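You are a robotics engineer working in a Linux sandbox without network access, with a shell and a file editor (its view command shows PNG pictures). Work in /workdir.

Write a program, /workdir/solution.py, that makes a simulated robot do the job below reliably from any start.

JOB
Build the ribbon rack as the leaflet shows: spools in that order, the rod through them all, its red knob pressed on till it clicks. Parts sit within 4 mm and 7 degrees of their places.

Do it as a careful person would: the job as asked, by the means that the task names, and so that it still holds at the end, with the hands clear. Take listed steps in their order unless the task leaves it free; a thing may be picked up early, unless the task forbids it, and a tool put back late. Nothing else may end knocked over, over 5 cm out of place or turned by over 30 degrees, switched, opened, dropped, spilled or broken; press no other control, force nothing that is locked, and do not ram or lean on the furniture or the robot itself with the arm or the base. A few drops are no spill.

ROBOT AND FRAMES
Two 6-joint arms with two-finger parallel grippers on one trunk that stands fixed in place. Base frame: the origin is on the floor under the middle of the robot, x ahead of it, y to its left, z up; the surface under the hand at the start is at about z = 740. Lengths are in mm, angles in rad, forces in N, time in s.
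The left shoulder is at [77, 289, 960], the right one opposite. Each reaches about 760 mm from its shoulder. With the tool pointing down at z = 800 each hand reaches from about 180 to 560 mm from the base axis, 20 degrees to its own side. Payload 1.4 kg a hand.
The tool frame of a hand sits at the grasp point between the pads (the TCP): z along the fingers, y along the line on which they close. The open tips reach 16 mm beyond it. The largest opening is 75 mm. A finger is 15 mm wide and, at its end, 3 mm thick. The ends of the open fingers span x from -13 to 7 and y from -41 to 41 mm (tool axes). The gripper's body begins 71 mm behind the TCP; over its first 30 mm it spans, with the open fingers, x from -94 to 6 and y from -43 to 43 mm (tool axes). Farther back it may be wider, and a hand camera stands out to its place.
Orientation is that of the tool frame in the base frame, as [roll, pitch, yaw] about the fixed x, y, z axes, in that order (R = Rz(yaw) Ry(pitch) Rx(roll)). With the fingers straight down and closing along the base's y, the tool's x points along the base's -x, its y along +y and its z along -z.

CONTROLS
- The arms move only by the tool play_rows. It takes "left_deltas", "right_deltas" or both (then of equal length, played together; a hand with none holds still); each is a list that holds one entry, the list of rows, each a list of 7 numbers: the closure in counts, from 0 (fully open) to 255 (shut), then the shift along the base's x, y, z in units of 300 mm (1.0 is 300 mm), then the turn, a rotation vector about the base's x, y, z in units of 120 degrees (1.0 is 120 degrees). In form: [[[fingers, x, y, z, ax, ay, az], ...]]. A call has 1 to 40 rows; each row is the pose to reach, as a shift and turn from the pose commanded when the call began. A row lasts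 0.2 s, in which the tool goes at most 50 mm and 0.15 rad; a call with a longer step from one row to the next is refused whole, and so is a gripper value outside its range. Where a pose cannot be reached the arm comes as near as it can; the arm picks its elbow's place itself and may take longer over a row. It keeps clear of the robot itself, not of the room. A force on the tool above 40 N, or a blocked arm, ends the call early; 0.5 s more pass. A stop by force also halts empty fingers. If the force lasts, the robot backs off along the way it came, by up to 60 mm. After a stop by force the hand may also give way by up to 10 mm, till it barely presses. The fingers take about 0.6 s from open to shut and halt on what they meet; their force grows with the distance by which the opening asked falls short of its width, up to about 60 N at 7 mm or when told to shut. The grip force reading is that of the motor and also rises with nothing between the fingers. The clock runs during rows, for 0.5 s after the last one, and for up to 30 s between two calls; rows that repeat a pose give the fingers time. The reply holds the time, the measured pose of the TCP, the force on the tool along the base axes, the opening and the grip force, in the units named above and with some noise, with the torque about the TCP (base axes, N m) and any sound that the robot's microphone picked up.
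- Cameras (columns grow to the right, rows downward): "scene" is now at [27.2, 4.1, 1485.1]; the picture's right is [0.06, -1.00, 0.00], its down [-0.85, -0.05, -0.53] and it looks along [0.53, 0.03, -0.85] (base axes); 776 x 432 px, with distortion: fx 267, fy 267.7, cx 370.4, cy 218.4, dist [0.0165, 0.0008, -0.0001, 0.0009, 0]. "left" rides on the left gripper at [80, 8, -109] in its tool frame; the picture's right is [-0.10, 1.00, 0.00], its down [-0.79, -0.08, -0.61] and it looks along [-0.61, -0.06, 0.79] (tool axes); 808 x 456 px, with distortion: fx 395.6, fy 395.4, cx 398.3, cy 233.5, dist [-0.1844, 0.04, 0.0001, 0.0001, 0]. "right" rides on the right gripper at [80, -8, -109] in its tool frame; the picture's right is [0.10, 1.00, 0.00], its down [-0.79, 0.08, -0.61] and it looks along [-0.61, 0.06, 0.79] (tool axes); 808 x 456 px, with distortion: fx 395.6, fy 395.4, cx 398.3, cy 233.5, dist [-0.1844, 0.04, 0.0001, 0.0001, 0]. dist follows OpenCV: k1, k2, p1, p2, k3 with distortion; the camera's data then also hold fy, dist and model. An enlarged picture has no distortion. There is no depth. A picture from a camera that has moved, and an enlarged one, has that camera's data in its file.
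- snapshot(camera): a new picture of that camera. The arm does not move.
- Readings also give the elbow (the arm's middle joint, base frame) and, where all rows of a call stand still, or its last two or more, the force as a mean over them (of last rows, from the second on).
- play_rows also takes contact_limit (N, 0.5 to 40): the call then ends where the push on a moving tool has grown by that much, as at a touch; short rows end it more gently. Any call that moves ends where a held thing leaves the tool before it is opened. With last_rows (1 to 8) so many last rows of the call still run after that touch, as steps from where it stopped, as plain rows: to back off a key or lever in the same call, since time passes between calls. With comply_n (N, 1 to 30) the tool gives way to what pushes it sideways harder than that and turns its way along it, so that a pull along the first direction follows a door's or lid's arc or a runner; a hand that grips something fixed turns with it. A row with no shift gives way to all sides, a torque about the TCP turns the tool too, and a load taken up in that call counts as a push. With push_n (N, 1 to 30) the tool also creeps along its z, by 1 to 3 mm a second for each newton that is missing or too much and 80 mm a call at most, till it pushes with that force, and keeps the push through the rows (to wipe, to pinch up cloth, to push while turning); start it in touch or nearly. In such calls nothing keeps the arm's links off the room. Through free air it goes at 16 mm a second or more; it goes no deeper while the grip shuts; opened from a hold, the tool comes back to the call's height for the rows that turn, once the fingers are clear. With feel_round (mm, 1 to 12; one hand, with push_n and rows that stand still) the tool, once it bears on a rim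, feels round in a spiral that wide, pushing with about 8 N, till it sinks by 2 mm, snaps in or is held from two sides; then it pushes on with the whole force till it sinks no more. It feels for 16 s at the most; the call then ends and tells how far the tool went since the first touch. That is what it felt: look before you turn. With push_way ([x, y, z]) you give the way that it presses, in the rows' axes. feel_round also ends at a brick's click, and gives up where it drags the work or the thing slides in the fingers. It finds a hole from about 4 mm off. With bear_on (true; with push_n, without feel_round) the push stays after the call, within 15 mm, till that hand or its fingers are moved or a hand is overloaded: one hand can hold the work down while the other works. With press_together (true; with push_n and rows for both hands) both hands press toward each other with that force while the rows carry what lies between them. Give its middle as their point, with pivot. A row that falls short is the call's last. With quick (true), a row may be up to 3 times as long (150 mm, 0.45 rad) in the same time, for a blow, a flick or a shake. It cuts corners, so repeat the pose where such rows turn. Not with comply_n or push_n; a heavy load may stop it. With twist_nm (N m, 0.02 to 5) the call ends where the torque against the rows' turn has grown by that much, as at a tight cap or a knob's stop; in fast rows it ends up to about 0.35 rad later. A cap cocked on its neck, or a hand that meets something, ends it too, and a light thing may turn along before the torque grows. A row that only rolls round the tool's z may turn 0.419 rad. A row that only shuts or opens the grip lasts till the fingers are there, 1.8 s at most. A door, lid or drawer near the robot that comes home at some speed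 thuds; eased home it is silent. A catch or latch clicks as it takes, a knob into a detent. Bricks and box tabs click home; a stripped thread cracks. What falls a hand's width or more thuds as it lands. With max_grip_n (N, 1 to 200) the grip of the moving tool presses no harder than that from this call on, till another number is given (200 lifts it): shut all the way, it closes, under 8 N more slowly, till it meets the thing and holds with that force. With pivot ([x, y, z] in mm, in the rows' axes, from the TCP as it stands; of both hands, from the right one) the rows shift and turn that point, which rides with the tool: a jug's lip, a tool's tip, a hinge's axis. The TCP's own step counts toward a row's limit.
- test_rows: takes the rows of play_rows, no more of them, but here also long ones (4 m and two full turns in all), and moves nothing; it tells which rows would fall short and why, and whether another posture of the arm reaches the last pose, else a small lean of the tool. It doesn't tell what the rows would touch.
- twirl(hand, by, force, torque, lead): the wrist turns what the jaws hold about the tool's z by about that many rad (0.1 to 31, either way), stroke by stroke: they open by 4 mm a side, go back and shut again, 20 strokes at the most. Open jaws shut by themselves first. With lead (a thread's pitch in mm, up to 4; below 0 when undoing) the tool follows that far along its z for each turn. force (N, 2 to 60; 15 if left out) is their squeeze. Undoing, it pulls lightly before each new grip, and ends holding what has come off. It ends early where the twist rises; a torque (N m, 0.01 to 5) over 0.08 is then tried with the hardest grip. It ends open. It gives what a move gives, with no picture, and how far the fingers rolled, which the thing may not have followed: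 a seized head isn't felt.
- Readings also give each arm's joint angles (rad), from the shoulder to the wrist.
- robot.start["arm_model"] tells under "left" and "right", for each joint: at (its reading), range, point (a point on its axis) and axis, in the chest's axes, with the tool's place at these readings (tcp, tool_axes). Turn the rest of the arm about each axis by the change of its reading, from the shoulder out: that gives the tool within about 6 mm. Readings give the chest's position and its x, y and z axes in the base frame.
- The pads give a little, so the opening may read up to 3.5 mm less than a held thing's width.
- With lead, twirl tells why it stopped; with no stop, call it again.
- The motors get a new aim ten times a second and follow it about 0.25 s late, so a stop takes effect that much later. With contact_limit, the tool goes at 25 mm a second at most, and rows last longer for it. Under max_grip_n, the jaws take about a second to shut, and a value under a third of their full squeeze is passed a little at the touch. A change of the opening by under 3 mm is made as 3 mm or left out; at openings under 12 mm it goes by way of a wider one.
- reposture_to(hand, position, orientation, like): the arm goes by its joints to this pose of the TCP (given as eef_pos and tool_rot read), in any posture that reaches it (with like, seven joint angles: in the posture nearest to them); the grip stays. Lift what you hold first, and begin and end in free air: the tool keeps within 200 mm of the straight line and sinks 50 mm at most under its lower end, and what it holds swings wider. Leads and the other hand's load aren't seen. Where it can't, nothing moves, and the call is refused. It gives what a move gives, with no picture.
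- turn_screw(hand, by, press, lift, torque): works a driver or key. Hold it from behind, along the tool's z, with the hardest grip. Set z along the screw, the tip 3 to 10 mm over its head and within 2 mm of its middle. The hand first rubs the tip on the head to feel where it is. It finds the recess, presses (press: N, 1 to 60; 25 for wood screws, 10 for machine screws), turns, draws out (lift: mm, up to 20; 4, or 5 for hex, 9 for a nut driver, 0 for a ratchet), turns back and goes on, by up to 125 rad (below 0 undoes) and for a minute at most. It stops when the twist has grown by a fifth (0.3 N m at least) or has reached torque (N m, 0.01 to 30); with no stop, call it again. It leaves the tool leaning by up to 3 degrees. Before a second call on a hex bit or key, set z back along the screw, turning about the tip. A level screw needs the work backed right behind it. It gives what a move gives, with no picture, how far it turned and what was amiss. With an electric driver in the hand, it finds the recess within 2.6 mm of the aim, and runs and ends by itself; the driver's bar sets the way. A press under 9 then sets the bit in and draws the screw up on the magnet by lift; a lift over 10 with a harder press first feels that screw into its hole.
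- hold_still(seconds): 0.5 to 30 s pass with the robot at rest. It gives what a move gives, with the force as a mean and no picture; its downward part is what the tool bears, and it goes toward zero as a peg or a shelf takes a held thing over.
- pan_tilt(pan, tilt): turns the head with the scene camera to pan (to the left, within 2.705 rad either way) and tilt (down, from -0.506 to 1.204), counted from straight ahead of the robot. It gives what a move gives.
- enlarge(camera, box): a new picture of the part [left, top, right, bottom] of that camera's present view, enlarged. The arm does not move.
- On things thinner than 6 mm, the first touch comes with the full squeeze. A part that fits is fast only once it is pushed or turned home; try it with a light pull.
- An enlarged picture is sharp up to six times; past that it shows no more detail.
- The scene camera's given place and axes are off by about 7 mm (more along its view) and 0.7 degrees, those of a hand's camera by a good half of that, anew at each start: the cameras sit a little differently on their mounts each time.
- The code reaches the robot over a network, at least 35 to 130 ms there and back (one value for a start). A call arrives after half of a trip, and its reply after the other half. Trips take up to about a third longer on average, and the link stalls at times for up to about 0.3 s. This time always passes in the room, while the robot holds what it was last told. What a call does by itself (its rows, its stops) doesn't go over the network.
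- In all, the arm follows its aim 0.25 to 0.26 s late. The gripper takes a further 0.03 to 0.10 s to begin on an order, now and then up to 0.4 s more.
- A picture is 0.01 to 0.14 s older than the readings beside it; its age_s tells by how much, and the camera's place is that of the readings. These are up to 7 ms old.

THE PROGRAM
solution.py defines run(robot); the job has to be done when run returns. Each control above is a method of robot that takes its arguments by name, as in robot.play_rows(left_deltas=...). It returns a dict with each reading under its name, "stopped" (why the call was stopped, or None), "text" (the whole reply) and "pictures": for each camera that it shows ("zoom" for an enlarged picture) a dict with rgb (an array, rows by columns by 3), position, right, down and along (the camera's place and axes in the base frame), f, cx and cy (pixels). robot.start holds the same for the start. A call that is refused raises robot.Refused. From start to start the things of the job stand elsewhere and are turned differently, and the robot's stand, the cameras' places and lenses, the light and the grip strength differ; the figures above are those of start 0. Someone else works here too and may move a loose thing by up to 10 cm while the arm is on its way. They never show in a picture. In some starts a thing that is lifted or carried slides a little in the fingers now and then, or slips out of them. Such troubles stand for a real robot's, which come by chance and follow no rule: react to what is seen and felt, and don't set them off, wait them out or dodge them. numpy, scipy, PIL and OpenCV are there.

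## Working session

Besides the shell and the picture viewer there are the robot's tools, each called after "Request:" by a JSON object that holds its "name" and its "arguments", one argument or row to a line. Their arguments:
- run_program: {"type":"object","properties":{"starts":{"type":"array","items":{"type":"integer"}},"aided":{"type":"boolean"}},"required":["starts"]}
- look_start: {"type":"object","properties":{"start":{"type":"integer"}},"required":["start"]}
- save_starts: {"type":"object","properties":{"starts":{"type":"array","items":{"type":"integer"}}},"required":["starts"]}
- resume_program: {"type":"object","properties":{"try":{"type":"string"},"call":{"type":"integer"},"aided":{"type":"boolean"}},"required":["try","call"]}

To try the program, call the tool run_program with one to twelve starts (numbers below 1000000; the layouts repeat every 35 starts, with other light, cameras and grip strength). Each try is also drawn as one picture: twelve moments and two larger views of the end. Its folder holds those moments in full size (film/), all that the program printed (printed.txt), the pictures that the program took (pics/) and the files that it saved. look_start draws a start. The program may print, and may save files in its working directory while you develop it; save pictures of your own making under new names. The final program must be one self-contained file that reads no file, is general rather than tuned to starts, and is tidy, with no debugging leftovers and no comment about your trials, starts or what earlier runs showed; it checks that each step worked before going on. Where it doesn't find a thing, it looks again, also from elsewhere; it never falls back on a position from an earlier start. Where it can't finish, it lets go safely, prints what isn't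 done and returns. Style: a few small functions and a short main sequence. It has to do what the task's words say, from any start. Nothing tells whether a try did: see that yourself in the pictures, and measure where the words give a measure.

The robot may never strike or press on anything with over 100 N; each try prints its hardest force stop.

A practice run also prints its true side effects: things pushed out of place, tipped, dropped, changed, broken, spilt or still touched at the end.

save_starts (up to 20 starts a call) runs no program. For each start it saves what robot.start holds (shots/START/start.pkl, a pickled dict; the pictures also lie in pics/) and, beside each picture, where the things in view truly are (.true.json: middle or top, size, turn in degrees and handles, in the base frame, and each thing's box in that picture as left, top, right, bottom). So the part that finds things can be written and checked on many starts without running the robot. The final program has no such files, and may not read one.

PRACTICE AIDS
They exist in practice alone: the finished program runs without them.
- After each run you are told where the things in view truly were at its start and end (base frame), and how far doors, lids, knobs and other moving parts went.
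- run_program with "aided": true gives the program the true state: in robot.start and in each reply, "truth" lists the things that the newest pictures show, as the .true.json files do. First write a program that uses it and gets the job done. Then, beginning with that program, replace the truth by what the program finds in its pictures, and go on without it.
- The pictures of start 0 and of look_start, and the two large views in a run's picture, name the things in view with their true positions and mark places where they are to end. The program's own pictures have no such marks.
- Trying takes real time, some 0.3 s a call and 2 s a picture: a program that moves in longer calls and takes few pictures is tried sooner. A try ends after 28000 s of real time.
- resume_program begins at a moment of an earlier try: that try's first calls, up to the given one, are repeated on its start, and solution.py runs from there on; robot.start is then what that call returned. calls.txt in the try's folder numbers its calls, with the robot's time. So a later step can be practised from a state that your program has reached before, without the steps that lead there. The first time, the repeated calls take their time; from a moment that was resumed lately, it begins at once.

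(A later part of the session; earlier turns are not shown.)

```bash
cd /workdir && cat src/d_belief.py src/e_hand.py src/f_cell.py
```

```text
# ---------------------------------------------------------------- what is believed about the room

def covariance(spread):
    return np.diag(np.r_[spread[:3], np.radians(spread[3:])] ** 2)


class Belief:
    """One Kalman filter for the parts' poses, the head camera's pose and the arms' joint offsets."""

    def __init__(self):
        self.members, self.P = [], np.zeros((0, 0))

    def join(self, member):
        member.slot = slice(len(self.P), len(self.P) + 6)
        self.members.append(member)
        self.P = np.pad(self.P, (0, 6))

    def doubt(self, member, extra, afresh=False):
        if afresh:
            self.P[member.slot] = self.P[:, member.slot] = 0
        self.P[member.slot, member.slot] += extra

    def relative(self, thing, camera):
        """How the errors of all members move the thing against the camera."""
        A = np.zeros((6, len(self.P)))
        for member, sign in ((thing, 1), (camera, -1)):
            while member is not None:
                A[:, member.slot] += sign * adjoint(shift(*-thing.pose[:3, 3])) @ member.leverage()
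                member = member.parent
        return A

    def correct(self, thing, camera, seen, before, after):
        """Takes in that the camera saw the thing at a pose, which narrowed its covariance."""
        seen = inv(camera.pose) @ seen
        gain = self.P @ self.relative(thing, camera).T @ inv(before)
        self.P -= gain @ (before - after) @ gain.T
        change = gain @ gap(camera.pose @ seen, thing.pose)
        for member in self.members:
            member.adjust(change[member.slot])


class Body:
    """Something with an uncertain pose: in the room, in a hand or in the rack."""

    def __init__(self, belief):
        self.belief, self.parent, self.local = belief, None, shift(400, 0, TABLE)
        belief.join(self)

    @property
    def frame(self):
        return np.eye(4) if self.parent is None else self.parent.pose

    @property
    def pose(self):
        return self.frame @ self.local

    def leverage(self):
        return adjoint(self.frame @ shift(*self.local[:3, 3]))

    def adjust(self, motion):
        self.local = nudge(self.local, motion)

    def doubt(self, spread, about=None, afresh=False):
        lever = adjoint(shift(*(0 * X if about is None else about - self.local[:3, 3])))
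        self.belief.doubt(self, lever @ covariance(spread) @ lever.T, afresh)

    def put(self, parent, local, spread, about=None):
        self.parent, self.local = parent, local
        self.doubt(spread, about, afresh=True)


class Part(Body):
    """rests: the ways it can lie on a surface; turns: the turns that leave its shape the same."""

    def __init__(self, belief, name, colour, shape, area, rests, turns, tint=0.):
        super().__init__(belief)
        self.name, self.colour, self.shape, self.area = name, colour, shape, area
        self.rests, self.turns, self.tint, self.lost = rests, turns, tint, True
        self.middle = (shape.corners.min(axis=0) + shape.corners.max(axis=0)) / 2
        self.radius = norm(shape.corners - self.middle, axis=1).max()

    @property
    def centre(self):
        return apply(self.pose, self.middle)

    def lying(self, spot, surface):
        """All the poses in which it could rest with its middle over the spot."""
        poses = []
        for rest, span in self.rests:
            T = shift(0, 0, surface - apply(rest, self.shape.corners)[:, 2].min()) @ shift(*-apply(rest, self.middle)[:2]) @ rest
            poses += list(shift(*spot[:2]) @ turn(Z, np.arange(0, span, 400 / self.radius)) @ T)
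        return poses


class Lens:
    """The optics of one camera."""

    def __init__(self, robot, name):
        self.robot, self.name, self.data = robot, name, robot.start['pictures'][name]

    def picture(self, eye, points, margin):
        """An enlarged picture of the points, with a margin (mm) round them."""
        P = apply(inv(eye), points)
        depth = np.maximum(P[:, 2:], 30)
        xy, f, size = P[:, :2] / depth, self.data['f'], np.array(self.data['rgb'].shape[1::-1])
        r2, (k1, k2) = (xy ** 2).sum(axis=1, keepdims=True), self.data.get('dist', (0, 0))[:2]
        uv = np.clip([self.data['cx'], self.data['cy']] + f * xy * (1 + k1 * r2 + k2 * r2 ** 2), 0, size)
        share = ((np.ptp(uv, axis=0) + 2 * margin * f / depth.mean()) / size).max()
        half = size * np.clip(share, max(1 / 6, .16 * f / depth.mean()), 1) / 2
        middle = np.clip((uv.min(axis=0) + uv.max(axis=0)) / 2, half, size - half)
        corners = [int(n) for n in np.r_[middle - half, middle + half]]
        return self.robot.enlarge(camera=self.name, box=corners)['pictures']['zoom']


class Head(Body):
    def __init__(self, robot, belief):
        super().__init__(belief)
        self.robot, self.lens = robot, Lens(robot, 'scene')

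    @property
    def eye(self):
        return self.pose

    def aim(self, pan, tilt):
        self.robot.pan_tilt(pan=pan, tilt=tilt)
        self.put(None, camera_pose(self.robot.snapshot(camera='scene')['pictures']['scene']), (5, 5, 7, .6, .6, .6))


# ---------------------------------------------------------------- the arms

class Arm:
    """The kinematics of one arm, for many postures at once."""
    WEIGHTS = np.array([1, 1, 1, 200, 200, 200])

    def __init__(self, start, side):
        model = start['arm_model'][side]
        self.used = np.flatnonzero(norm(model['axis'], axis=1) > .5)
        self.zero, self.axes = np.array(model['at'])[self.used], unit(np.array(model['axis'])[self.used])
        self.low, self.high = np.array(model['range'])[self.used].T
        self.points = np.array(model['point'])[self.used] + start['chest position']
        self.tool = shift(*np.add(model['tcp'], start['chest position']))
        self.tool[:3, :3] = Rotation.from_matrix(np.transpose(model['tool_axes'])).as_matrix()

    def place(self, joints):
        """The tool's poses, and how the joints move them."""
        T, axes, points = np.tile(np.eye(4), (len(joints), 1, 1)), [], []
        for axis, point, change in zip(self.axes, self.points, (joints - self.zero).T):
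            axes.append(T[:, :3, :3] @ axis)
            points.append(apply(T, [point])[:, 0])
            T = T @ (shift(*point) @ turn(axis, np.degrees(change)) @ shift(*-point))
        T = T @ self.tool
        return T, np.concatenate([np.cross(axes, T[:, :3, 3] - points), axes], axis=2).transpose(1, 2, 0)

    def solve(self, poses, offsets=0., seed=None):
        """The joints that bring the tool nearest to the poses, and how far it stays off."""
        joints = np.tile(np.array([0, .5, 1.3, .8, 1.57, 0]) if seed is None else seed, (len(poses), 1))
        low, high = self.low + offsets, self.high + offsets
        for _ in range(40):
            T, J = self.place(joints)
            error, J = self.WEIGHTS * gap(poses, T), self.WEIGHTS[:, None] * J
            pull = np.einsum('nij,ni->nj', J, error)
            free = np.where(pull > 0, joints < high, joints > low)
            J, damping = J * free[:, None], np.multiply.outer(20 + 200 * norm(error, axis=1), np.eye(6))
            step = np.linalg.solve(J.swapaxes(1, 2) @ J + damping, (pull * free)[..., None])[..., 0]
            if abs(step).max() < 2e-5:
                break
            joints = np.clip(joints + step, low, high)
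        return joints, norm(error, axis=1)


class Hand:
    """An arm with its gripper and camera. Its poses are true ones, as far as the belief knows.

    source: where its load can be put down again; way_out: where it has to go before it may rise.
    """
    parent = None

    def __init__(self, robot, belief, side):
        self.robot, self.belief, self.side = robot, belief, side
        self.arm, self.lens = Arm(robot.start, side), Lens(robot, side)
        self.offsets, self.closure = np.zeros(6), 0.
        self.load = self.source = self.way_out = None
        belief.join(self)
        belief.doubt(self, np.diag(np.radians([.8, 1.5, 2, 3, 3, 3]) ** 2))
        self.read(robot.start)
        self.aim = self.reading
        self.mount = inv(self.reading) @ camera_pose(robot.start['pictures'][side])

    def read(self, reply):
        self.reading = shift(*reply[self.side + '_eef_pos'])
        self.reading[:3, :3] = Rotation.from_euler('xyz', reply[self.side + '_tool_rot']).as_matrix()
        seed = np.array(reply[self.side + '_joint angles'])[self.arm.used]
        self.joints = self.arm.solve(self.reading[None], seed=seed)[0][0]
        self.opening, self.force = reply[self.side + '_gripper_width'], np.array(reply[self.side + '_wrist_force'])
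        self.adjust(0.)

    def adjust(self, change):
        self.offsets = self.offsets + change
        (self.pose,), (self.J,) = self.arm.place((self.joints + self.offsets)[None])

    def doubt(self, share):
        """Allows for a change in the joints' offsets; a share of 1 is what a long move brings."""
        self.belief.doubt(self, share * np.diag(np.radians([.15, .2, .3, .3, .3, .3]) ** 2))

    def leverage(self):
        return adjoint(shift(*self.pose[:3, 3])) @ self.J

    @property
    def eye(self):
        return self.pose @ self.mount

    def calibrate(self):
        """Finds how the camera sits on its mount from where it sees the open fingers."""
        fingers = gripper_shape(self.opening)
        fingers.solids = []
        view = View(self.lens.picture(self.mount, fingers.points, 10), self.mount, faint=.08)
        lever = adjoint(shift(*self.mount[:3, 3]))
        score, T = view.match(fingers, [np.eye(4)], lever @ covariance((5, 5, 5, .5, .5, .5)) @ lever.T, 14)[0][:2]
        if score < .65:
            return False
        self.mount = inv(T) @ self.mount
        return True

    def strain(self, poses):
        """How hard the poses are to reach: about 1 near a joint's limit or with the elbow nearly straight."""
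        joints, miss = self.arm.solve(poses, self.offsets)
        joints -= self.offsets
        room = np.minimum(joints - self.arm.low - (0, 0, .65, 0, 0, 0), self.arm.high - joints)
        return np.where(miss < .5, 3 * np.exp(-room / .1).sum(axis=1), np.inf)

    def readings(self, goals, speed):
        """What the motors have to read, row by row, on straight lines through the goals."""
        joints = self.arm.solve(np.array(path([self.pose, *goals], speed)), self.offsets)[0]
        return list(self.arm.place(joints - self.offsets)[0])

    def rows(self, readings):
        units = np.repeat([300, np.radians(120)], 3)
        return [[[self.closure, *map(float, gap(reading, self.aim) / units)] for reading in readings]]

    def arrive(self, reply, reading, free):
        """Takes in a call's reply. The arm's lag in free air is made up for in the next call."""
        before = self.joints
        self.read(reply)
        self.doubt(min(norm(self.joints - before) + .12, 1))
        halted = reply['stopped'] or 'out of reach' in reply['text']
        lag = gap(self.reading, reading) * (free and norm(self.force) < 10)
        self.aim = self.reading if halted else nudge(reading, .6 * lag)

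    def play(self, readings, **options):
        rows = self.rows(path([self.aim, *readings], 45, .14))
        reply = self.robot.play_rows(**{self.side + '_deltas': rows}, **options)
        self.arrive(reply, readings[-1], not options)
        return reply

    def move(self, *goals, speed=30):
        readings = self.readings(goals, speed)
        readings.append(readings[-1])
        for part in np.array_split(readings, len(readings) // 28 + 1):
            reply = self.play(part)
            if self.load and self.opening < 4:
                raise Trouble(f'the {self.load.name} left the {self.side} hand')
            if reply['stopped'] or norm(gap(self.reading, part[-1])[:3]) > 15:
                raise Trouble(f'the {self.side} arm did not get through')

    def travel(self, goal, height=CLEAR):
        """Goes up, across at a clear height, and down."""
        ends = np.array([shift(z=max(0, height - T[2, 3])) @ T for T in (self.pose, goal)])
        if norm(gap(*ends)[3:]) > 1:
            half = self.arm.place(self.arm.solve(ends, self.offsets)[0].mean(axis=0, keepdims=True))[0][0]
            half[:3, 3] = ends[:, :3, 3].mean(axis=0)
            ends = [ends[0], half, ends[1]]
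        self.move(*ends, goal)

    def press(self, goal, force):
        """Goes slowly toward a pose, till it meets a force."""
        readings = self.readings([goal], 3)
        return self.play(readings + readings[-1:], contact_limit=force)

    def leaning(self, way, step, bearing):
        """The next aim of a firm push: a step on, giving way to the sides and keeping the tool's bearing."""
        sideways = np.clip(.2 * (self.force - way * (self.force @ way)), -1.5, 1.5)
        return nudge(self.aim, np.r_[step * way + sideways, .8 * gap(bearing, self.reading)[3:]])

    def ease(self):
        """Stops pressing on whatever the tool touches."""
        self.play([self.reading] * 2, contact_limit=40)

    def jaws(self, opening):
        self.closure = float(np.clip(255 * (1 - opening / 75), 0, 255))
        self.robot.play_rows(**{self.side + '_deltas': self.rows([self.aim])})
        self.read(self.robot.hold_still(seconds=.5))


# ---------------------------------------------------------------- the workplace

ROUND = turn(X, np.arange(0, 360, 15))
EVEN = turn(Z, [0, 180])
COLOURS = ('red', 'yellow', 'teal', 'purple')
REST = (250, 490, 980)                    # where the left hand waits; the right one waits opposite


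class Cell:
    """The robot and the parts."""

    def __init__(self, robot):
        self.robot, self.belief = robot, Belief()
        self.head = Head(robot, self.belief)
        self.hands = self.left, self.right = [Hand(robot, self.belief, side) for side in ('left', 'right')]
        level, up, down, aside = np.eye(4), turn(Y, -90), turn(Y, 90), turn(X, 90)
        self.base = Part(self.belief, 'base', 'wood', base_shape(), (4000, 25000), [(level, 180)], EVEN)
        self.ends = [Part(self.belief, 'end', 'white', end_shape(), (350, 6000), [(level, 180), (up, 360), (aside, 360)], EVEN)
                     for _ in range(2)]
        self.spools = [Part(self.belief, colour + ' spool', colour, spool_shape(), (450, 3000), [(level, 180), (up, 1)],
                            np.concatenate(EVEN[:, None] @ ROUND), .2) for colour in COLOURS]
        self.rod = Part(self.belief, 'rod', 'wood', rod_shape(), (350, 4000), [(level, 360)], ROUND)
        self.knob = Part(self.belief, 'knob', 'red', knob_shape(), (200, 800), [(up, 1), (down, 1), (level, 360)], ROUND, .65)
        self.parts = [self.base, *self.spools, *self.ends, self.rod, self.knob]
        self.holders, self.top, self.colours = [], None, None

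    def known(self, but=None):
        return [part for part in self.parts if not part.lost and (but is None or but not in (part, part.parent))]

    def outfit(self, part):
        """The part's shape, hidden where other parts sit on it."""
        shape = copy.copy(part.shape)
        shape.solids = shape.solids + [planes @ inv(other.local) for other in self.parts if other.parent is part
                                       for planes in other.shape.solids]
        return shape

    def view(self, camera, points, margin, subject=None):
        blockers = [(gripper_shape(hand.opening), hand.pose, .7 if hand is camera else 3) for hand in self.hands]
        blockers += [(part.shape, part.pose, -.1) for part in self.known(subject)]
        return View(camera.lens.picture(camera.eye, points, margin), camera.eye, blockers)

    def merit(self, view, part, T):
        """A bound for the score of a part sought far: it has to show its colour and all its sides, apart from the others."""
        if any(norm(apply(T, part.middle) - other.centre) < 15 for other in self.known(part)):
            return 0.
        colour = 2 * (view.tinted(part.shape, T, part.colour) - part.tint)
        bulk = len(view.outline(part.shape, T)[0]) / len(part.shape.points) - .2
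        return min(view.pinned(self.outfit(part), T) + .1, GOOD + .03 + min(colour, max(bulk, 0)))

    def sight(self, camera, part, reach, poses):
        """The best fit of the part near any of the poses: its score, its start, and what the belief takes in."""
        view = self.view(camera, apply(part.pose, part.shape.corners), reach, part)
        ray = part.centre - camera.eye[:3, 3]
        blur = .06 + .15 * norm(ray) / view.f
        bias = covariance(np.repeat([blur, np.degrees(blur / part.radius)], 3))
        bias[:3, :3] += np.outer(ray, ray) * (.4 * blur / part.radius) ** 2
        A = self.belief.relative(part, camera)
        doubt = A @ self.belief.P @ A.T + bias
        fits = [(GOOD, None, None)]
        for score, T, narrowed, start in view.match(self.outfit(part), poses, doubt, reach):
            if score > GOOD and gap(T, start) @ np.linalg.solve(doubt, gap(T, start)) < 90:
                fits.append((score if reach < 20 else min(score, self.merit(view, part, T)), start, (T, doubt, narrowed)))
        return max(fits, key=lambda fit: fit[0])

    def look(self, camera, part, reach=12):
        """Looks for a part within reach of where it is believed to be."""
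        seen = self.sight(camera, part, reach, [part.pose])[2]
        if seen:
            self.belief.correct(part, camera, *seen)
        return bool(seen)

    def overview(self):
        """Takes a view of the whole workplace from the head, and sorts its colours."""
        self.top = self.view(self.head, [(250, -430, TABLE), (250, 560, TABLE), (720, 0, TABLE)], 0)
        table = np.median(self.top.colours(box(range(380, 700, 10), range(-450, 550, 10), (TABLE,))), axis=0)
        self.colours = masks(self.top.rgb, table)

    def bare(self, points):
        """Whether the overview shows nothing but the table, or wood, under each point."""
        bare = cv2.morphologyEx(self.colours['table'] | self.colours['wood'], cv2.MORPH_CLOSE, np.ones((3, 3)))
        return self.top.colours(points * (1, 1, 0) + TABLE * Z, bare) > 0

    def spots(self, part):
        """Where the overview has patches of the part's colour and size."""
        view, colours = self.top, self.colours
        taken, spots = [other.centre for other in self.known(part) if other.colour == part.colour], []
        for area, pixel in blobs(colours[part.colour]) + (blobs(colours['wood'] | colours['table']) if part is self.rod else []):
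            spot = view.cast(pixel, TRAY + 15)
            area *= (apply(inv(view.T), spot)[2] / view.f) ** 2
            if part.area[0] < area < part.area[1] and 170 < spot[0] < 720 and abs(spot[1]) < 650:
                if all(norm((other - spot)[:2]) > 22 for other in taken + spots):
                    spots.append(spot)
        return spots

    def guesses(self, part):
        """Sets of poses in which a loose part may lie, the likeliest first, each with its spread."""
        spots = sorted(self.spots(part), key=lambda spot: norm(spot - part.centre)) + [part.centre]
        if part is self.base:
            return [(part.lying(spot, TABLE), (30, 30, .3, .1, .1, 10)) for spot in spots]
        guesses = [(part.lying(spot, TRAY - 1), (30, 30, 5, 3, 3, 10)) for spot in spots] + [([part.pose], (30, 30, 5, 3, 3, 10))]
        for spot in spots:
            if self.base.shape.distance(apply(inv(self.base.pose), spot)) < 30:
                tilts = shift(*spot) @ np.concatenate([turn(X, [0, 20, -20]), turn(Y, [20, -20])]) @ shift(*-spot)
                guesses.append((np.concatenate(tilts[:, None] @ part.lying(spot, TABLE + 32)), (30, 30, 15, 12, 12, 10)))
        return guesses

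    def seek(self, part):
        """Finds a loose part wherever it lies; if it does not, the part stays lost."""
        last, best = part.pose, (GOOD, part.pose, None, (30, 30, 5, 3, 3, 10))
        for poses, spread in self.guesses(part):
            if best[0] < SURE:
                part.put(None, poses[0], spread)
                found = *self.sight(self.head, part, 40, poses), spread
                best = found if found[0] > best[0] else best
        _, start, seen, spread = best
        part.put(None, start, spread)
        if seen:
            self.belief.correct(part, self.head, *seen)
            part.local = min(part.local @ part.turns, key=lambda pose: norm(gap(pose, last)[3:]))
            part.lost = False

    def survey(self):
        """Finds the base and all loose parts anew; for what is missing, once more with the hands elsewhere."""
        self.holders = []
        for part in self.parts:
            part.lost = part.parent is None
        for rest in (REST, (130, 560, 900)):
            self.park(*self.hands, rest=rest)
            self.overview()
            for part in self.parts:
                if part.lost:
                    self.seek(part)
            if not any(part.lost for part in self.parts):
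                return
        raise Trouble('not to be seen: ' + ', '.join(part.name for part in self.parts if part.lost))

    def read_leaflet(self):
        """Puts the spools in the order in which the leaflet draws their colours side by side."""
        colours = masks(self.view(self.head, box((640, 950), (-300, 450), (TABLE, TABLE + 60)), 0).rgb)
        rows = [[]]
        for spool in self.spools:
            rows = [row + [blob] for row in rows for blob in blobs(colours[spool.colour])[:5]]

        def looseness(row):
            return np.ptp([pixel for _, pixel in row], axis=0).sum() / min(area for area, _ in row) ** .5
        row = min(rows, key=looseness, default=None)
        if row is None or looseness(row) > 5:
            raise Trouble('the leaflet is not to be read')
        self.spools = [self.spools[k] for k in np.argsort([pixel[0] for _, pixel in row])]

    def park(self, *hands, rest=REST):
        for hand in hands:
            side = 1 if hand is self.left else -1
            goal = grip(np.multiply(rest, (1, side, 1)), side * 20, 0)
            if norm(gap(goal, hand.pose)[:3]) > 40:
                hand.travel(goal)
```

```bash
cd /workdir && cat src/g_handling.py
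```

```text
# ---------------------------------------------------------------- picking and placing

SLIDE = (1.5, .3, 1.5, .7, 3, .7)         # how far a load may have slid in the fingers, in tool axes
LOOSE_GRIPS = np.array([grip((0, 0, 0), yaw, tilt) @ shift(z=-back) for back in (0, 5, 10)
                        for tilt in (0, 90, -90, 20, -20, 70, -70, 110, -110, -45, -40) for yaw in (0, 180)])
FACE_GRIPS = np.array([grip((0, 0, 0), 90, tilt) @ shift(z=-back) for back in (12, 18) for tilt in range(-135, 136, 10)])
Plan = namedtuple('Plan', 'effort hand turn grip place opening')


def effort(cell, hand, poses, opening, but=None, floor=TRAY):
    """How hard the tool's poses are to reach, and how near the tool and its line of sight come to things."""
    shape, sight = gripper_shape(opening), np.linspace((88, 0, -120), PAD, 12)[:-3]
    points = np.vstack([shape.corners, shape.points[::6], box(range(-95, 8, 17), range(-56, 57, 16), (-60,)), sight])
    radii = np.where(points[:, 0] > 75, 13, 0)
    cost = np.full(poses.shape[:-2], np.inf)
    some = (poses[..., 2, 2] < -.5) & (abs(poses[..., 2, 1]) < .4)
    if some.any():
        world = apply(poses[some], points)
        heights = world[..., 2] - radii - floor
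        room = heights[:, points[:, 2] < -20].min(axis=1) - (RIM - TRAY)
        room = np.minimum(room, (world[..., ::2] - TRUNK).max(axis=2).min(axis=1))
        for other, T in [(part.shape, part.pose) for part in cell.known(but) if part.parent is not hand] + cell.holders:
            room = np.minimum(room, (other.distance(apply(inv(T), world)) - radii).min(axis=1))
        cost[some] = np.where(np.minimum(room, heights.min(axis=1)) > 1, 5 / np.maximum(room, 1), np.inf)
        cost[some] += hand.strain(poses[some]) + hand.strain(shift(z=60) @ poses[some])
    return cost


def choose(cell, hand, part, grips, opening, places, detours=0., floor=TRAY):
    """The easiest plan for picking the part with one of the grips and taking it to one of the places."""
    turns = part.turns[:1] if part is cell.base else part.turns
    picks, drops = part.pose @ turns[:, None, None] @ grips, np.array(places)[:, None] @ grips
    cost = effort(cell, hand, picks, opening, part, min(TRAY, apply(part.pose, part.shape.corners)[:, 2].min()))
    cost = cost + effort(cell, hand, drops, opening, part, floor) + np.reshape(detours, (-1, 1))
    cost += np.linspace(0, 1, len(grips)) + 20 * abs(picks[..., 2, 1] - drops[..., 2, 1])
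    i, j, k = np.unravel_index(cost.argmin(), cost.shape)
    return Plan(cost[i, j, k], hand, turns[i], grips[k], places[j], opening)


def confirm(cell, camera, part, reach=12):
    if not cell.look(camera, part, reach):
        raise Trouble(f'the {part.name} is not where it was expected')


def fetch(cell, hand, part, hold, opening):
    """Goes to the part in stages, with a look at each, and grips it."""
    hand.jaws(opening)
    goal = part.pose @ hold
    aside = np.array([shift(*90 * unit(Z - goal[:3, 2])) @ goal @ shift(y=y) for y in (-35, 35)])
    hand.travel(aside[hand.strain(aside).argmin()])
    part.doubt((6, 6, 0, 0, 0, 3))
    confirm(cell, hand, part, 25)
    hand.move(shift(z=35) @ part.pose @ hold)
    confirm(cell, hand, part)
    hand.move(part.pose @ hold, speed=10)
    confirm(cell, hand, part)
    for _ in range(3):
        if norm(gap(part.pose @ hold, hand.pose)[:3]) > 1.2:
            hand.move(part.pose @ hold, speed=10)
            cell.look(hand, part)
    hand.jaws(0)
    if not -4.5 < hand.opening - part.shape.width(hold) < 4:
        hand.jaws(opening)
        raise Trouble(f'the grip on the {part.name} missed')
    part.put(hand, inv(hand.pose) @ part.pose, (1, 1, 1, 2, 2, 2), PAD)
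    hand.load, hand.source = part, hand.pose


def release(hand, opening, parent=None):
    part, pose = hand.load, hand.load.pose
    hand.load = hand.way_out = None
    hand.jaws(opening)
    part.put(parent, pose if parent is None else inv(parent.pose) @ pose, (1, 1, 1, 2, 2, 2))


def lift(cell, part, plan, height):
    if plan.effort == np.inf:
        raise Trouble(f'the {part.name} is out of reach')
    part.local = part.local @ plan.turn
    fetch(cell, plan.hand, part, plan.grip, plan.opening)
    plan.hand.move(shift(z=height) @ plan.hand.pose, speed=10)


def set_down(cell, hand, place, opening):
    part = hand.load
    hand.travel(carrying(hand, shift(z=35) @ place), hand.pose[2, 3] if part is cell.base else CLEAR)
    check_load(cell, hand, [hand])
    hand.move(carrying(hand, shift(z=8) @ place), speed=12)
    hand.press(carrying(hand, shift(z=-2) @ place), 8)
    release(hand, opening)
    part.put(None, place, (3, 3, .3, .1, .1, 2) if part is cell.base else (5, 5, 1, 2, 2, 3))
    hand.move(shift(z=60) @ hand.pose, speed=15)


def relay(cell, part, families, places, detours):
    """Moves a part, with either hand, to the place on the table that takes the least effort and detour."""
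    plan = min((choose(cell, hand, part, grips, min(75, part.shape.width(grips[0]) + spare), places, detours + 50 / spare, TABLE)
                for grips in families for hand in cell.hands for spare in (24, 10)), key=lambda plan: plan.effort)
    try:
        lift(cell, part, plan, 35)
        set_down(cell, plan.hand, plan.place, plan.opening)
    except Trouble:
        empty_hands(cell)
        raise
    confirm(cell, plan.hand, part)
    cell.park(plan.hand)
    confirm(cell, cell.head, part)


def places_beside(cell, part):
    """All the poses in which a part could rest on the bare table beside the rack."""
    places = np.concatenate([part.lying(spot, TABLE) for spot in apply(cell.base.pose, box((-60, 0, 60), (-100, 100), (0,)))])
    feet = apply(places, box(*np.linspace(part.shape.corners.min(axis=0) - 15, part.shape.corners.max(axis=0) + 15, 7).T))
    free = (cell.bare(feet) & (cell.base.shape.distance(apply(inv(cell.base.pose), feet)) > 0)).all(axis=1)
    if not free.any():
        raise Trouble(f'there is no room to put the {part.name} down')
    return places[free]


def awkwardness(poses, place):
    """How far each pose is turned from the place; tipping a thing forward is harder than tipping it sideways."""
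    return norm(gap(poses, place)[:, 3:], axis=1) + 2 * abs(poses[:, 0, :3] @ place[2, :3])


def pick(cell, hand, part, grips, opening, place):
    """Picks a part up so that the hand can take it to its place; one that lies badly is first laid better."""
    holder = part.shape, shift(z=TRAY + 16 - apply(part.pose, part.shape.corners)[:, 2].max()) @ part.pose
    for _ in range(3):
        plan = choose(cell, hand, part, grips, opening, [place])
        if plan.effort < 40:
            lift(cell, part, plan, 25)
            cell.holders.append(holder)
            return
        cell.park(*cell.hands)
        places = places_beside(cell, part)
        later = effort(cell, hand, places[:, None, None] @ part.turns[:, None] @ grips, opening, part, TABLE).min(axis=(1, 2))
        turned = np.min([awkwardness(places @ symmetry, place) for symmetry in part.turns], axis=0)
        families = [shift(*part.middle) @ loose for loose in [LOOSE_GRIPS] + [FACE_GRIPS] * (part in cell.ends)]
        relay(cell, part, families, places, np.minimum(later, 10 + 6 * turned))
    raise Trouble(f'the {part.name} does not come to lie well')


def get_clear(cell):
    """Takes the hands away from whatever they touch; they keep only what they carry."""
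    for hand in cell.hands:
        hand.ease()
        hand.doubt(4)
        if hand.load and hand.opening < 4:
            release(hand, 40)
        elif not hand.load and hand.closure > 250:
            hand.jaws(hand.opening + 20)
        if hand.way_out is not None:
            hand.move(hand.way_out, speed=6)
            hand.way_out = None
    cell.park(*sorted(cell.hands, key=lambda hand: -hand.pose[2, 3]))


def empty_hands(cell):
    """Puts back what the hands carry, and takes them out of the way."""
    get_clear(cell)
    for hand in cell.hands:
        if hand.load:
            hand.travel(shift(z=20) @ hand.source)
            hand.press(shift(z=-3) @ hand.source, 8)
            release(hand, hand.opening + 20)
            cell.park(hand)


def carrying(hand, pose):
    """The tool's pose that brings its load to a pose."""
    return pose @ inv(hand.load.local)


def steer(cell, hand, place, way, within):
    """Moves the load to a place in the rack's frame, again and again till it rests near enough.

    It always arrives along the way that it is to go on, so that the joints' friction does not turn it aside then.
    """
    for _ in range(5):
        hand.move(*carrying(hand, cell.base.pose @ [shift(*-9 * way) @ place, place]), speed=4)
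        if (abs(offset(cell, hand.load, place)[:3]) < within).all():
            return


def regard(cell, part, cameras, needed=True):
    """Looks at the base and a part with each camera, and tells whether one of them showed both."""
    seen = np.array([(cell.look(camera, cell.base), cell.look(camera, part)) for camera in cameras])
    both = seen.all(axis=1).any()
    if not seen[:, 0].any() or needed and not both:
        raise Trouble(f'the {part.name} and the base are not both to be seen')
    return both


def check_load(cell, hand, cameras):
    """Finds how the load sits in the fingers, where it may have slid or swung."""
    def found(camera):
        if cell.look(camera, hand.load):
            return True
        hand.load.doubt(np.multiply(4, SLIDE), PAD)
        return cell.look(camera, hand.load, 18)
    hand.load.doubt(SLIDE, PAD)
    if not any([found(camera) for camera in cameras]):
        raise Trouble(f'the {hand.load.name} is not to be seen in the {hand.side} hand')


def verify(cell, part, place, cameras):
    """Checks that a part that was let go sits in its place; if it does not, it counts as loose again."""
    if not regard(cell, part, cameras, needed=False) or norm(offset(cell, part, place)[:3]) > 3:
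        part.put(None, part.pose, SLIDE)
        raise Trouble(f'the {part.name} did not stay in its place')


def line_up(cell, hand, place, way, cameras, within):
    """Brings the load to a place in the rack's frame, looking at both till they agree."""
    for _ in range(4):
        steer(cell, hand, place, way, np.multiply(within, .8))
        regard(cell, hand.load, cameras)
        error = offset(cell, hand.load, place)
        if (abs(error[:3]) < within).all() and norm(error[3:]) < .02:
            return


def offset(cell, part, place):
    """How far a part is from its place in the rack, in the rack's axes."""
    return gap(inv(cell.base.pose) @ part.pose, place)


def watch(cell, hand, point, yaws, tilts, distance, aside=0):
    """Takes a hand to where its camera has a free view of the point."""
    poses = np.array([grip(point, yaw, tilt) @ shift(0, aside, -distance) for yaw in yaws for tilt in tilts])
    cost = effort(cell, hand, poses, 75) + np.linspace(0, 1, len(poses))
    if cost.min() < np.inf:
        hand.travel(poses[cost.argmin()])
    return cost.min() < np.inf
```

```bash
cd /workdir && cat src/h_steps.py src/z_main.py; cat dev/hooks.py
```

```text
# ---------------------------------------------------------------- the steps

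BASE_GRIPS = np.array([grip((0, 0, z), yaw, tilt) for tilt in (0, 10, 20, -15, 30)
                       for yaw, z in ((0, 25.5), (180, 25.5), (90, 29.5), (270, 29.5))])
END_GRIPS = np.array([grip((0, 0, 9), 90, tilt) for tilt in (15, 25, 35, 5, 45)])
SPOOL_GRIPS = np.array([turn(X, lean) @ grip((0, 0, 1), 0, tilt) for lean in (0, 8, -8) for tilt in (15, 5, 25)])
SHAFT_GRIPS = np.array([grip((-58, 0, z), 180, tilt) for z in (0, 4) for tilt in (40, 35, 30)])
HEAD_GRIP = grip((-ROD - 11.5, 0, 0), 0, 42)
KNOB_GRIPS = np.array([grip((12.3, 0, 0), 0, tilt) for tilt in (-42, -28, -15)])


def get_ready(cell):
    """Takes the hands out of the head's view, checks their cameras and reads the leaflet."""
    cell.park(*cell.hands)
    for hand in cell.hands:
        if not hand.calibrate():
            raise Trouble(f'the {hand.side} camera does not show the fingers')
    cell.head.aim(0., 1.)
    cell.read_leaflet()


def label_votes(cell, camera):
    """Positive if the camera sees the label on the base's side of -y, or none on the other."""
    eye = apply(inv(cell.base.pose), camera.eye[:3, 3])
    side = np.sign(eye[1])
    facing = (abs(eye[1]) - 44) / norm(eye)
    if facing < .2:
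        return 0.
    middle, flanks = (apply(cell.base.pose, box(xs, (44 * side,), (7, 9, 11))) for xs in (range(-26, 27, 2), (-50, -45, -40, 40, 45, 50)))
    view = cell.view(camera, flanks, 10)
    redness = [np.median(view.colours(points)[:, 0]) + 1. for points in (middle, flanks)]
    return facing * side * np.clip(redness[0] / redness[1] - .85, -.12, .12)


def study_base(cell):
    """Looks at the base from several sides, which shows each arm's error and the label's side."""
    votes = label_votes(cell, cell.head)
    for hand, side in ((cell.right, 1), (cell.left, -1)):
        for yaw, tilt, aside in ((40, 25, 0), (65, 15, 70), (10, 30, -70)):
            if watch(cell, hand, cell.base.centre, side * (yaw + np.array([0, 15, -15])), tilt + np.arange(0, 25, 8), 170, side * aside):
                confirm(cell, hand, cell.base, 45)
                votes += label_votes(cell, hand)
        cell.park(hand)
    if votes < 0:
        cell.base.local = cell.base.local @ turn(Z, 180)


def end_place(side):
    return shift(side * SLOT, 0, AXIS)


def spool_place(k):
    return shift((k - 1.5) * PITCH, 0, AXIS)


def work_place(cell):
    """A free spot between the trays, label toward the robot, where both hands reach all of the rack."""
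    cell.overview()
    front = np.mean([spool.centre[0] for spool in cell.spools]) - 75
    spots = np.array([shift(x, y, TABLE + FEET) @ turn(Z, yaw) for x in np.arange(max(front, 380), max(front, 380) + 50, 20)
                      for y in range(-100, 170, 8) for yaw in (-90, -80, -70)])
    free = np.zeros(len(spots))
    for margin in range(12, 50, 4):
        footprint = box(np.linspace(-85 - margin, 85 + margin, 25), np.linspace(-44 - margin / 2, 44 + margin / 2, 9), (0,))
        free += cell.bare(apply(spots, footprint)).all(axis=1)
    spots, free = spots[free > 0], free[free > 0]
    if not len(spots):
        raise Trouble('there is no room for the rack')
    cost = 6 / free + .02 * abs(heading(spots[:, :2, 0].T) + 90)
    for hand, poses in ((cell.right, end_place(-1) @ END_GRIPS), (cell.left, spool_place(3) @ SPOOL_GRIPS[:3]),
                        (cell.left, shift(-70, 0, AXIS) @ HEAD_GRIP[None]), (cell.right, shift(65, 0, AXIS) @ KNOB_GRIPS[:1])):
        poses = np.concatenate(spots[:, None] @ poses)
        cost += (hand.strain(poses) + hand.strain(shift(z=70) @ poses)).reshape(len(spots), -1).min(axis=1)
    if cost.min() == np.inf:
        raise Trouble('the free room is out of reach')
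    return spots[cost.argmin()]


def set_base(cell):
    """Sets the base where both hands can work on it, with the label toward the robot."""
    base, place = cell.base, work_place(cell)
    for _ in range(6):
        error = gap(place, base.pose)
        if norm(error[:2]) > 10 or abs(error[5]) > .07:
            stages = shift(20) @ place @ turn(Z, [45, -45, 90, -90, 180])
            relay(cell, base, [BASE_GRIPS], [place, *stages], np.array([0, 5, 5, 7, 7, 15]))
        elif label_votes(cell, cell.head) < 0:
            base.local = base.local @ turn(Z, 180)
        else:
            return
    raise Trouble('the base does not stay where it is put')


def press_home(cell, hand, place, cameras):
    """Lowers an end gently into its slot and presses it home; where it catches, lifts it and comes a little aside."""
    for aside in 2 * ((0, -.7), (-.4, -.7), (.4, -.7), (0, 0)):
        line_up(cell, hand, shift(*aside, 15) @ place, -Z, cameras, (.5, .8, 1.5))
        hand.press(carrying(hand, cell.base.pose @ shift(*aside) @ place), 20)
        if offset(cell, hand.load, place)[2] < 6:
            hand.press(carrying(hand, cell.base.pose @ shift(z=-8) @ place), 20)
            hand.ease()
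            return
        hand.move(carrying(hand, cell.base.pose @ shift(z=16) @ place), speed=6)
        cell.base.doubt((1, 1, 0, 0, 0, .5))
        check_load(cell, hand, cameras)
    raise Trouble('the end does not go into its slot')


def fit_end(cell, side):
    """The right hand presses an end into a slot, while the left camera watches."""
    hand, other, place = cell.right, cell.left, end_place(side)
    if any(end.parent is cell.base and side * end.local[0, 3] > 0 for end in cell.ends):
        return
    cell.park(other)
    loose = [end for end in cell.ends if end.parent is None]
    end = hand.load or max(loose, key=lambda end: (end.pose[2, 2] > .9, end.centre[1]))
    if not hand.load:
        pick(cell, hand, end, END_GRIPS, 36, cell.base.pose @ place)
    hand.travel(carrying(hand, cell.base.pose @ shift(3 * side, 0, 40) @ place))
    yaw = heading(cell.base.pose[:2, 0])
    second = watch(cell, other, apply(cell.base.pose, place[:3, 3]), yaw + np.array([20, 35, 5]), (42, 35), 260)
    cameras = [other, hand] if second else [hand]
    check_load(cell, hand, cameras)
    regard(cell, end, cameras)
    steer(cell, hand, shift(3 * side, 0, 16) @ place, -Z, 2)
    press_home(cell, hand, place, cameras)
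    release(hand, 30, cell.base)
    hand.move(shift(z=45) @ hand.pose, speed=12)
    verify(cell, end, place, cameras)


def fit_spool(cell, k):
    """The left hand lays a spool in its pocket, while the right camera watches."""
    hand, other, spool, place = cell.left, cell.right, cell.spools[k], spool_place(k)
    if spool.parent is cell.base:
        return
    if k == 0:
        cell.park(hand)
    second = watch(cell, other, apply(cell.base.pose, (0, 0, AXIS)), (45, 30, 60), (42, 35), 290)
    cameras = [other, hand] if second else [hand, cell.head]
    if not hand.load:
        pick(cell, hand, spool, SPOOL_GRIPS, 75, cell.base.pose @ place)
    hand.travel(carrying(hand, cell.base.pose @ shift(z=75) @ place))
    check_load(cell, hand, cameras)
    regard(cell, spool, cameras)
    inward = shift((2.5, 1, 1, -1.8)[k])
    line_up(cell, hand, shift(z=60) @ inward @ place, -Z, cameras, (1, 2, 2))
    hand.move(carrying(hand, cell.base.pose @ shift(z=35) @ inward @ place), speed=8)
    line_up(cell, hand, shift(z=21) @ place, -Z, cameras, (.7, 1.5, 2))
    hand.press(carrying(hand, cell.base.pose @ shift(z=-1) @ place), 10)
    if offset(cell, spool, place)[2] > 3:
        raise Trouble(f'the {spool.name} did not go into its pocket')
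    release(hand, 68, cell.base)
    spool.put(cell.base, place, (.5, .5, .5, 1, 1, 1))
    hand.move(shift(z=70) @ hand.pose, speed=12)
    verify(cell, spool, place, cameras)


def take_rod(cell):
    """The right hand brings the rod, and the left hand takes it by the head."""
    rod, left, right = cell.rod, cell.left, cell.right
    cell.park(left)
    meeting = shift(340, -50, 900) @ turn(Z, -90)
    if not right.load:
        pick(cell, right, rod, SHAFT_GRIPS, 36, meeting)
    right.travel(carrying(right, meeting))
    check_load(cell, right, [right])
    cell.look(cell.head, rod)
    fetch(cell, left, rod, HEAD_GRIP, 45)
    left.source, right.load = carrying(left, cell.base.pose @ shift(TIP, -90, 9)), None
    right.jaws(45)
    right.move(right.pose @ shift(z=-50))


def rod_place(tip):
    return shift(tip, 0, AXIS)


def fit_rod(cell):
    """The left hand pushes the rod through the ends and the spools, while the right camera watches."""
    rod, hand, other = cell.rod, cell.left, cell.right
    if rod.parent is cell.base:
        return
    if not hand.load:
        take_rod(cell)
    cell.park(other)
    hand.travel(carrying(hand, cell.base.pose @ shift(z=30) @ rod_place(-85)))
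    second = watch(cell, other, apply(cell.base.pose, (-70, 0, AXIS)), (15, 30, 0, 45), (42, 35), 260)
    cameras = [other if second else cell.head, hand]
    check_load(cell, hand, cameras)
    regard(cell, rod, cameras)
    line_up(cell, hand, rod_place(-68), X, cameras, (2, .6, .6))
    hand.way_out = carrying(hand, cell.base.pose @ rod_place(-90))
    for tip in (-45, -5, 45, 65, TIP + 1):
        hand.press(carrying(hand, cell.base.pose @ rod_place(tip)), 10)
        cell.base.doubt((3, 3, 0, 0, 0, 2))
        rod.doubt((1, .3, 1, 1, 1, 1), PAD)
        regard(cell, rod, cameras, needed=False)
        if offset(cell, rod, rod_place(tip))[0] < -8:
            raise Trouble('the rod does not go through')
    release(hand, 45, cell.base)
    rod.put(cell.base, rod_place(TIP), (1.5, .3, .3, .2, .2, .2))
    hand.move(hand.pose @ shift(z=-50), speed=12)


def bring_knob(cell):
    """The right hand brings the knob before the rod's tip, while the left camera watches from the side."""
    knob, hand, other = cell.knob, cell.right, cell.left
    if not hand.load:
        pick(cell, hand, knob, KNOB_GRIPS, 45, cell.base.pose @ rod_place(TIP + 22))
    hand.travel(carrying(hand, cell.base.pose @ shift(z=25) @ rod_place(TIP + 22)))
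    yaws = heading(cell.base.pose[:2, 0]) + np.array([50, 35, 65])
    second = watch(cell, other, apply(cell.base.pose, (TIP, 0, AXIS)), yaws, (42, 35), 260)
    cameras = [other if second else cell.head, hand]
    check_load(cell, hand, cameras)
    cell.base.doubt((2, 2, 0, 0, 0, 1))
    regard(cell, knob, cameras)
    line_up(cell, hand, rod_place(TIP + 8), -X, cameras, (2, .7, .7))


def slip_on(cell):
    """Slips the knob over the rod's tip; where it catches, draws back and comes a little higher or lower."""
    hand, other, end = cell.right, cell.left, max(cell.ends, key=lambda end: end.local[0, 3])
    tip = apply(inv(other.pose), cell.rod.pose[:3, 3])
    hand.way_out = carrying(hand, cell.base.pose @ rod_place(TIP + 22))
    for rise in (.4, 1.2, -.4, 2, .4, -1.2):
        end.doubt((0, 1, .7, 0, 0, 0))
        regard(cell, end, [hand])
        before = shift(TIP + 4, end.local[1, 3], end.local[2, 3] + rise)
        line_up(cell, hand, before, -X, [hand], (2, .5, .5))
        for _ in range(2):
            hand.press(carrying(hand, cell.base.pose @ shift(-15) @ before), 8)
            move_both(cell, [other.aim, hand.reading])
            cell.base.doubt((1, 1, 0, 0, 0, .5))
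            cell.knob.doubt(np.multiply(.4, SLIDE), PAD)
            regard(cell, cell.knob, [hand], needed=False)
            confirm(cell, other, cell.base)
            if apply(inv(cell.knob.pose) @ other.pose, tip)[0] > 6:
                return
        hand.move(carrying(hand, cell.base.pose @ before), speed=6)
    raise Trouble('the knob does not go on the rod')


def move_both(cell, readings):
    paths = [path([hand.aim, reading], 10) for hand, reading in zip(cell.hands, readings)]
    count = max(map(len, paths)) + 2
    reply = cell.robot.play_rows(**{hand.side + '_deltas': hand.rows((poses + poses[-1:] * count)[:count])
                                    for hand, poses in zip(cell.hands, paths)})
    for hand, reading in zip(cell.hands, readings):
        hand.arrive(reply, reading, False)
    return reply


def squeeze(cell):
    """Presses the knob on while the left hand keeps the rod's head against the rack; tells whether it clicked."""
    left, right, along = cell.left, cell.right, cell.base.pose[:3, 0]
    starts, replies = [hand.reading for hand in cell.hands], []

    def clicked():
        return any(sound in str(reply.get('heard')) for reply in replies for sound in ('snap', 'click'))
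    while len(replies) < 35 and not clicked() and max(norm(left.force), norm(right.force)) < 34:
        behind = gap(starts[0], left.reading)[:3] @ along - .25 * left.force @ along
        replies.append(move_both(cell, [left.leaning(along, np.clip(2 + .7 * behind, 0, 4), starts[0]),
                                        right.leaning(-along, 2, starts[1])]))
        if replies[-1]['stopped']:
            break
    for _ in range(2):
        replies.append(move_both(cell, [hand.reading for hand in cell.hands]))
    return clicked()


def take_hold(cell, hand, part, hold):
    """Grips the rod's head or the knob where it sits on the rack."""
    hand.jaws(45)
    hand.travel(part.pose @ hold @ shift(z=-50))
    for back in (15, 0, 0):
        regard(cell, part, [hand], needed=False)
        hand.move(part.pose @ hold @ shift(z=-back), speed=10)
    hand.jaws(0)
    if not 17 < hand.opening < 24:
        raise Trouble(f'the grip on the {part.name} missed')


def fit_knob(cell):
    """The left hand holds the rod's head, and the right one presses the knob on till it clicks."""
    knob, hand, other = cell.knob, cell.right, cell.left
    if knob.parent is not cell.base:
        bring_knob(cell)
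    take_hold(cell, other, cell.rod, HEAD_GRIP)
    if hand.load:
        slip_on(cell)
    else:
        take_hold(cell, hand, knob, KNOB_GRIPS[0])
    clicked = squeeze(cell)
    hand.load = hand.way_out = None
    knob.put(cell.base, rod_place(TIP - 12), (2, .3, .3, .5, .5, .5))
    cell.base.doubt((3, 3, 0, 0, 0, 2))
    hand.jaws(45)
    hand.move(hand.pose @ shift(z=-50), speed=12)
    other.press(shift(*6 * cell.base.pose[:3, 0]) @ other.pose, 8)
    other.jaws(45)
    other.move(other.pose @ shift(z=-50), speed=12)
    if not clicked:
        verify(cell, knob, rod_place(TIP - 11), [hand])
        raise Trouble('the knob did not click')


def inspect(cell):
    """Looks the finished rack over, with the hands out of the way."""
    cell.park(*cell.hands)
    places = [end_place(np.sign(end.local[0, 3])) for end in cell.ends] + [spool_place(k) for k in range(4)]
    for part, place in zip(cell.ends + cell.spools + [cell.knob], places + [rod_place(TIP - 12)]):
        part.doubt((1.5, 1, 1, 1, 1, 1))
        regard(cell, part, [cell.head])
        if norm(offset(cell, part, place)[:3]) > 4:
            raise Trouble(f'the {part.name} is not in its place')


# ---------------------------------------------------------------- the job

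TRIES = 5


def attempt(cell, step, *arguments):
    for k in range(TRIES):
        try:
            if k:
                get_clear(cell)
                cell.survey()
            step(cell, *arguments)
            return True
        except (Trouble, cell.robot.Refused) as trouble:
            print(f'Trouble: {trouble}.')
    return False


def run(robot):
    cell = Cell(robot)
    steps = [('read the leaflet', get_ready), ('find the parts', Cell.survey), ('find the label', study_base),
             ('set the base', set_base), ('first end', fit_end, 1), ('second end', fit_end, -1),
             *[(f'spool {k + 1}', fit_spool, k) for k in range(4)], ('rod', fit_rod), ('knob', fit_knob), ('last look', inspect)]
    for k, (_, *step) in enumerate(steps):
        if not attempt(cell, *step):
            print('Not done: ' + ', '.join(name for name, *_ in steps[k:]) + '.')
            attempt(cell, empty_hands)
            return
# ======== development hooks
import pickle, traceback, os
np.set_printoptions(precision=1,suppress=True,linewidth=170)
DBG=dict(n=0,calls=0,t=0.,cell=None,truth=None,save=True,views={})
def _d(m): return np.r_[m[:3],np.degrees(m[3:])]
_LOG=open('log.txt','w',buffering=1)
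def log(*a): print(f"[{DBG['calls']} {DBG['t']:.0f}s]",*a,file=_LOG)
_print=print
def print(*a,**k):
    if 'file' in k: return _print(*a,**k)
    _print(f"[{DBG['calls']}]",*a); log('PRINT',*a)
_tinted=View.tinted
def tinted(s,shape,T,c):
    r=_tinted(s,shape,T,c); log('     tint',c,round(r,2)); return r
View.tinted=tinted
_pinned=View.pinned
def pinned(s,shape,T):
    r=_pinned(s,shape,T); log('     pinned',round(r,2),len(s.outline(shape,T)[0])); return r
View.pinned=pinned
class Spy:
    def __init__(s,r): s._r=r; s.start=r.start; s.Refused=r.Refused
    def __getattr__(s,k):
        f=getattr(s._r,k)
        def g(**kw):
            r=f(**kw); DBG['calls']+=1; DBG['t']=r.get('time',DBG['t']) or DBG['t']
            if r.get('truth'): DBG['truth']=r['truth']
            if r.get('stopped'): log('   STOP',k,r['stopped'])
            for key in r:
                if 'sound' in key or 'heard' in key:
                    if r[key]: log('   SOUND',key,r[key])
            if k=='play_rows' and len([x for x in kw if 'deltas' not in x]): log('   call',{x:kw[x] for x in kw if 'deltas' not in x},'F',[r[h+'_wrist_force'] for h in('left','right') if h+'_deltas' in kw]); DBG['last']=r
            return r
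        return g
_match=View.match
def match(s,shape,poses,doubt,reach):
    f=_match(s,shape,poses,doubt,reach); DBG['fit']=(s,shape,f,poses); DBG['chi']=gap(f[0][1],f[0][3])@np.linalg.solve(doubt,gap(f[0][1],f[0][3])) if f else 0; return f
View.match=match
_sight=Cell.sight
def sight(s,camera,part,reach,poses):
    r=_sight(s,camera,part,reach,poses)
    v,shape,f,ps=DBG['fit']; DBG['n']+=1; cam=getattr(camera,'side','head')
    txt=f"{DBG['n']} {cam} {part.name} {'ok' if r[0]>GOOD else 'FAIL'} {' '.join('%.2f'%x[0] for x in f[:2])}"
    log(' look',txt,_d(gap(f[0][1],f[0][3])) if f else '','chi',round(DBG['chi']))
    if DBG['save']:
        os.makedirs('looks',exist_ok=True)
        cv2.imwrite('looks/%03d.jpg'%DBG['n'],overlay(v,shape,f[0][1] if f else ps[0],txt)[...,::-1])
    return r
Cell.sight=sight
def traced(name,show=None):
    f=globals()[name]
    def g(*a,**k):
        if not show: log('>>',name,*[getattr(x,'name',getattr(x,'side',x if isinstance(x,(int,float)) else '')) for x in a[1:]])
        r=f(*a,**k)
        if show: log('  =',name,show(r,*a))
        return r
    globals()[name]=g
for n in ('get_ready','study_base','set_base','fit_end','fit_spool','fetch','fit_rod','fit_knob','get_clear','empty_hands','take_rod','inspect','bring_knob','slip_on','squeeze','take_hold','relay','tidy','put_back','give_up'):
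    if n in globals(): traced(n)
traced('offset',lambda r,*a:(a[1].name,_d(r)))
traced('label_votes',lambda r,*a:round(float(r),3))
traced('work_place',lambda r,*a:(r[:3,3],round(heading(r[:2,0]))))
traced('choose',lambda r,c,h,p,*a:(h.side,p.name,round(float(r.effort),2),'z',np.round((p.pose@r.turn@r.grip)[:3,2]*10,0),'yaw',round(heading(-(p.pose@r.turn@r.grip)[:2,0])),'to',r.place[:3,3],np.round(r.place[:3,0]*10)))
_jaws=Hand.jaws
def jaws(s,o,*a,**k):
    _jaws(s,o,*a,**k)
    if o==0: log('   grip',s.side,s.opening)
Hand.jaws=jaws
_arrive=Hand.arrive
def arrive(s,reply,reading,free):
    _arrive(s,reply,reading,free)
    e=_d(gap(reading,s.reading))
    if free and norm(s.force)>6: log('   FORCE',s.side,s.force,e)
    if free and (norm(e[:3])>6 or norm(e[3:])>2): log('   SHORT',s.side,e,' | '.join(l for l in reply['text'].split('\n') if ': [' not in l[:30] and len(l)>34))
Hand.arrive=arrive
_look=Cell.look
def look(s,camera,part,*a,**k):
    b=part.local.copy(); r=_look(s,camera,part,*a,**k)
    if isinstance(part.parent,Hand):
        e=_d(gap(part.local,b))
        if norm(e[:3])>2 or norm(e[3:])>3: log('   SLID',part.name,e)
    return r
Cell.look=look
_overview=Cell.overview
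def overview(s):
    _overview(s); cv2.imwrite('overview%d.png'%DBG['calls'],s.top.rgb[...,::-1])
Cell.overview=overview
KEEP=('local','offsets','closure','mount','aim','reading','joints','opening','force','source','way_out','lost')
RESUME=None
def dump(c,tag):
    m=c.belief.members; ix=lambda x:None if x is None else m.index(x)
    st=c.robot.start
    slim={k:v for k,v in st.items() if k not in('pictures','truth','text')}
    slim['pictures']={k:{a:(b.shape if a=='rgb' else b) for a,b in p.items()} for k,p in st['pictures'].items()}
    S=dict(P=c.belief.P,start=slim,spools=[ix(x) for x in c.spools],holders=[([ix(p) for p in c.parts if p.shape is s][0],T) for s,T in c.holders],
      members=[({k:v for k,v in vars(x).items() if k in KEEP},ix(x.parent),ix(getattr(x,'load',None))) for x in m],calls=DBG['calls'],tag=tag,extra={k:v for k,v in vars(c).items() if isinstance(v,(np.ndarray,float,int,bool))})
    os.makedirs('states',exist_ok=True); pickle.dump(S,open('states/%03d_%s.pkl'%(DBG['calls'],tag),'wb'))
_ci=Cell.__init__
def ci(s,r):
    DBG['cell']=s
    if not RESUME: return _ci(s,r)
    S=RESUME; truth=r.start.get('truth'); r.start=dict(S['start'],truth=truth)
    r.start['pictures']={k:dict(p,rgb=np.zeros(p['rgb'],np.uint8)) for k,p in S['start']['pictures'].items()}
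    _ci(s,r); m=s.belief.members; s.belief.P=S['P']; DBG['calls']=S['calls']; vars(s).update(S['extra'])
    for x,(v,p,l) in zip(m,S['members']):
        vars(x).update(v); x.parent=None if p is None else m[p]
        if isinstance(x,Hand): x.load=None if l is None else m[l]; x.adjust(0.)
    s.spools=[m[i] for i in S['spools']]; s.holders=[(m[i].shape,T) for i,T in S['holders']]
Cell.__init__=ci
_attempt=attempt
def attempt(cell,step,*a):
    tag=[k for k,v in {**globals(),'survey':Cell.survey}.items() if v is step][0]+''.join(map(str,a))
    if RESUME and not DBG.get('resumed'):
        if tag!=RESUME['tag']: return True
        DBG['resumed']=True
    dump(cell,tag)
    return _attempt(cell,step,*a)
_run=run
def run(robot):
    try: _run(Spy(robot))
    except Exception as e: log(traceback.format_exc()); print('CRASH',DBG['calls'],repr(e),[f.name for f in traceback.extract_tb(e.__traceback__) if f.name!='g'])
    c=DBG['cell']
    if robot.start.get('truth'):
        T={}
        for t in robot.snapshot(camera='scene')['truth']: T.setdefault(t['name'],[]).append(t)
        try:
            b=T['ribbon rack base'][0]; B=inv(shift(*b['centre'][:2],742)@turn(Z,b['yaw']))
            want=[(k+' ribbon spool',0,((i-1.5)*PITCH,0,45.5)) for i,k in enumerate(COLOURS)]+[('wooden ribbon rod',0,(-1,0,46)),('red end knob',0,(74.5,0,46))]
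            e=[norm(apply(B,T[n][i]['centre'])-w) for n,i,w in want]+[norm(abs(apply(B,t['centre']))-(59,0,39)) for t in T['white rack end']]
            print('VERDICT','good' if max(e)<4 else 'BAD',np.array(e))
        except Exception as x: print('VERDICT BAD',repr(x))
    for h in c.hands: log('offsets',h.side,np.degrees(h.offsets))
    for p in c.known()[:0]: log(p.name,p.centre,round(heading(p.pose[:2,0])))
```

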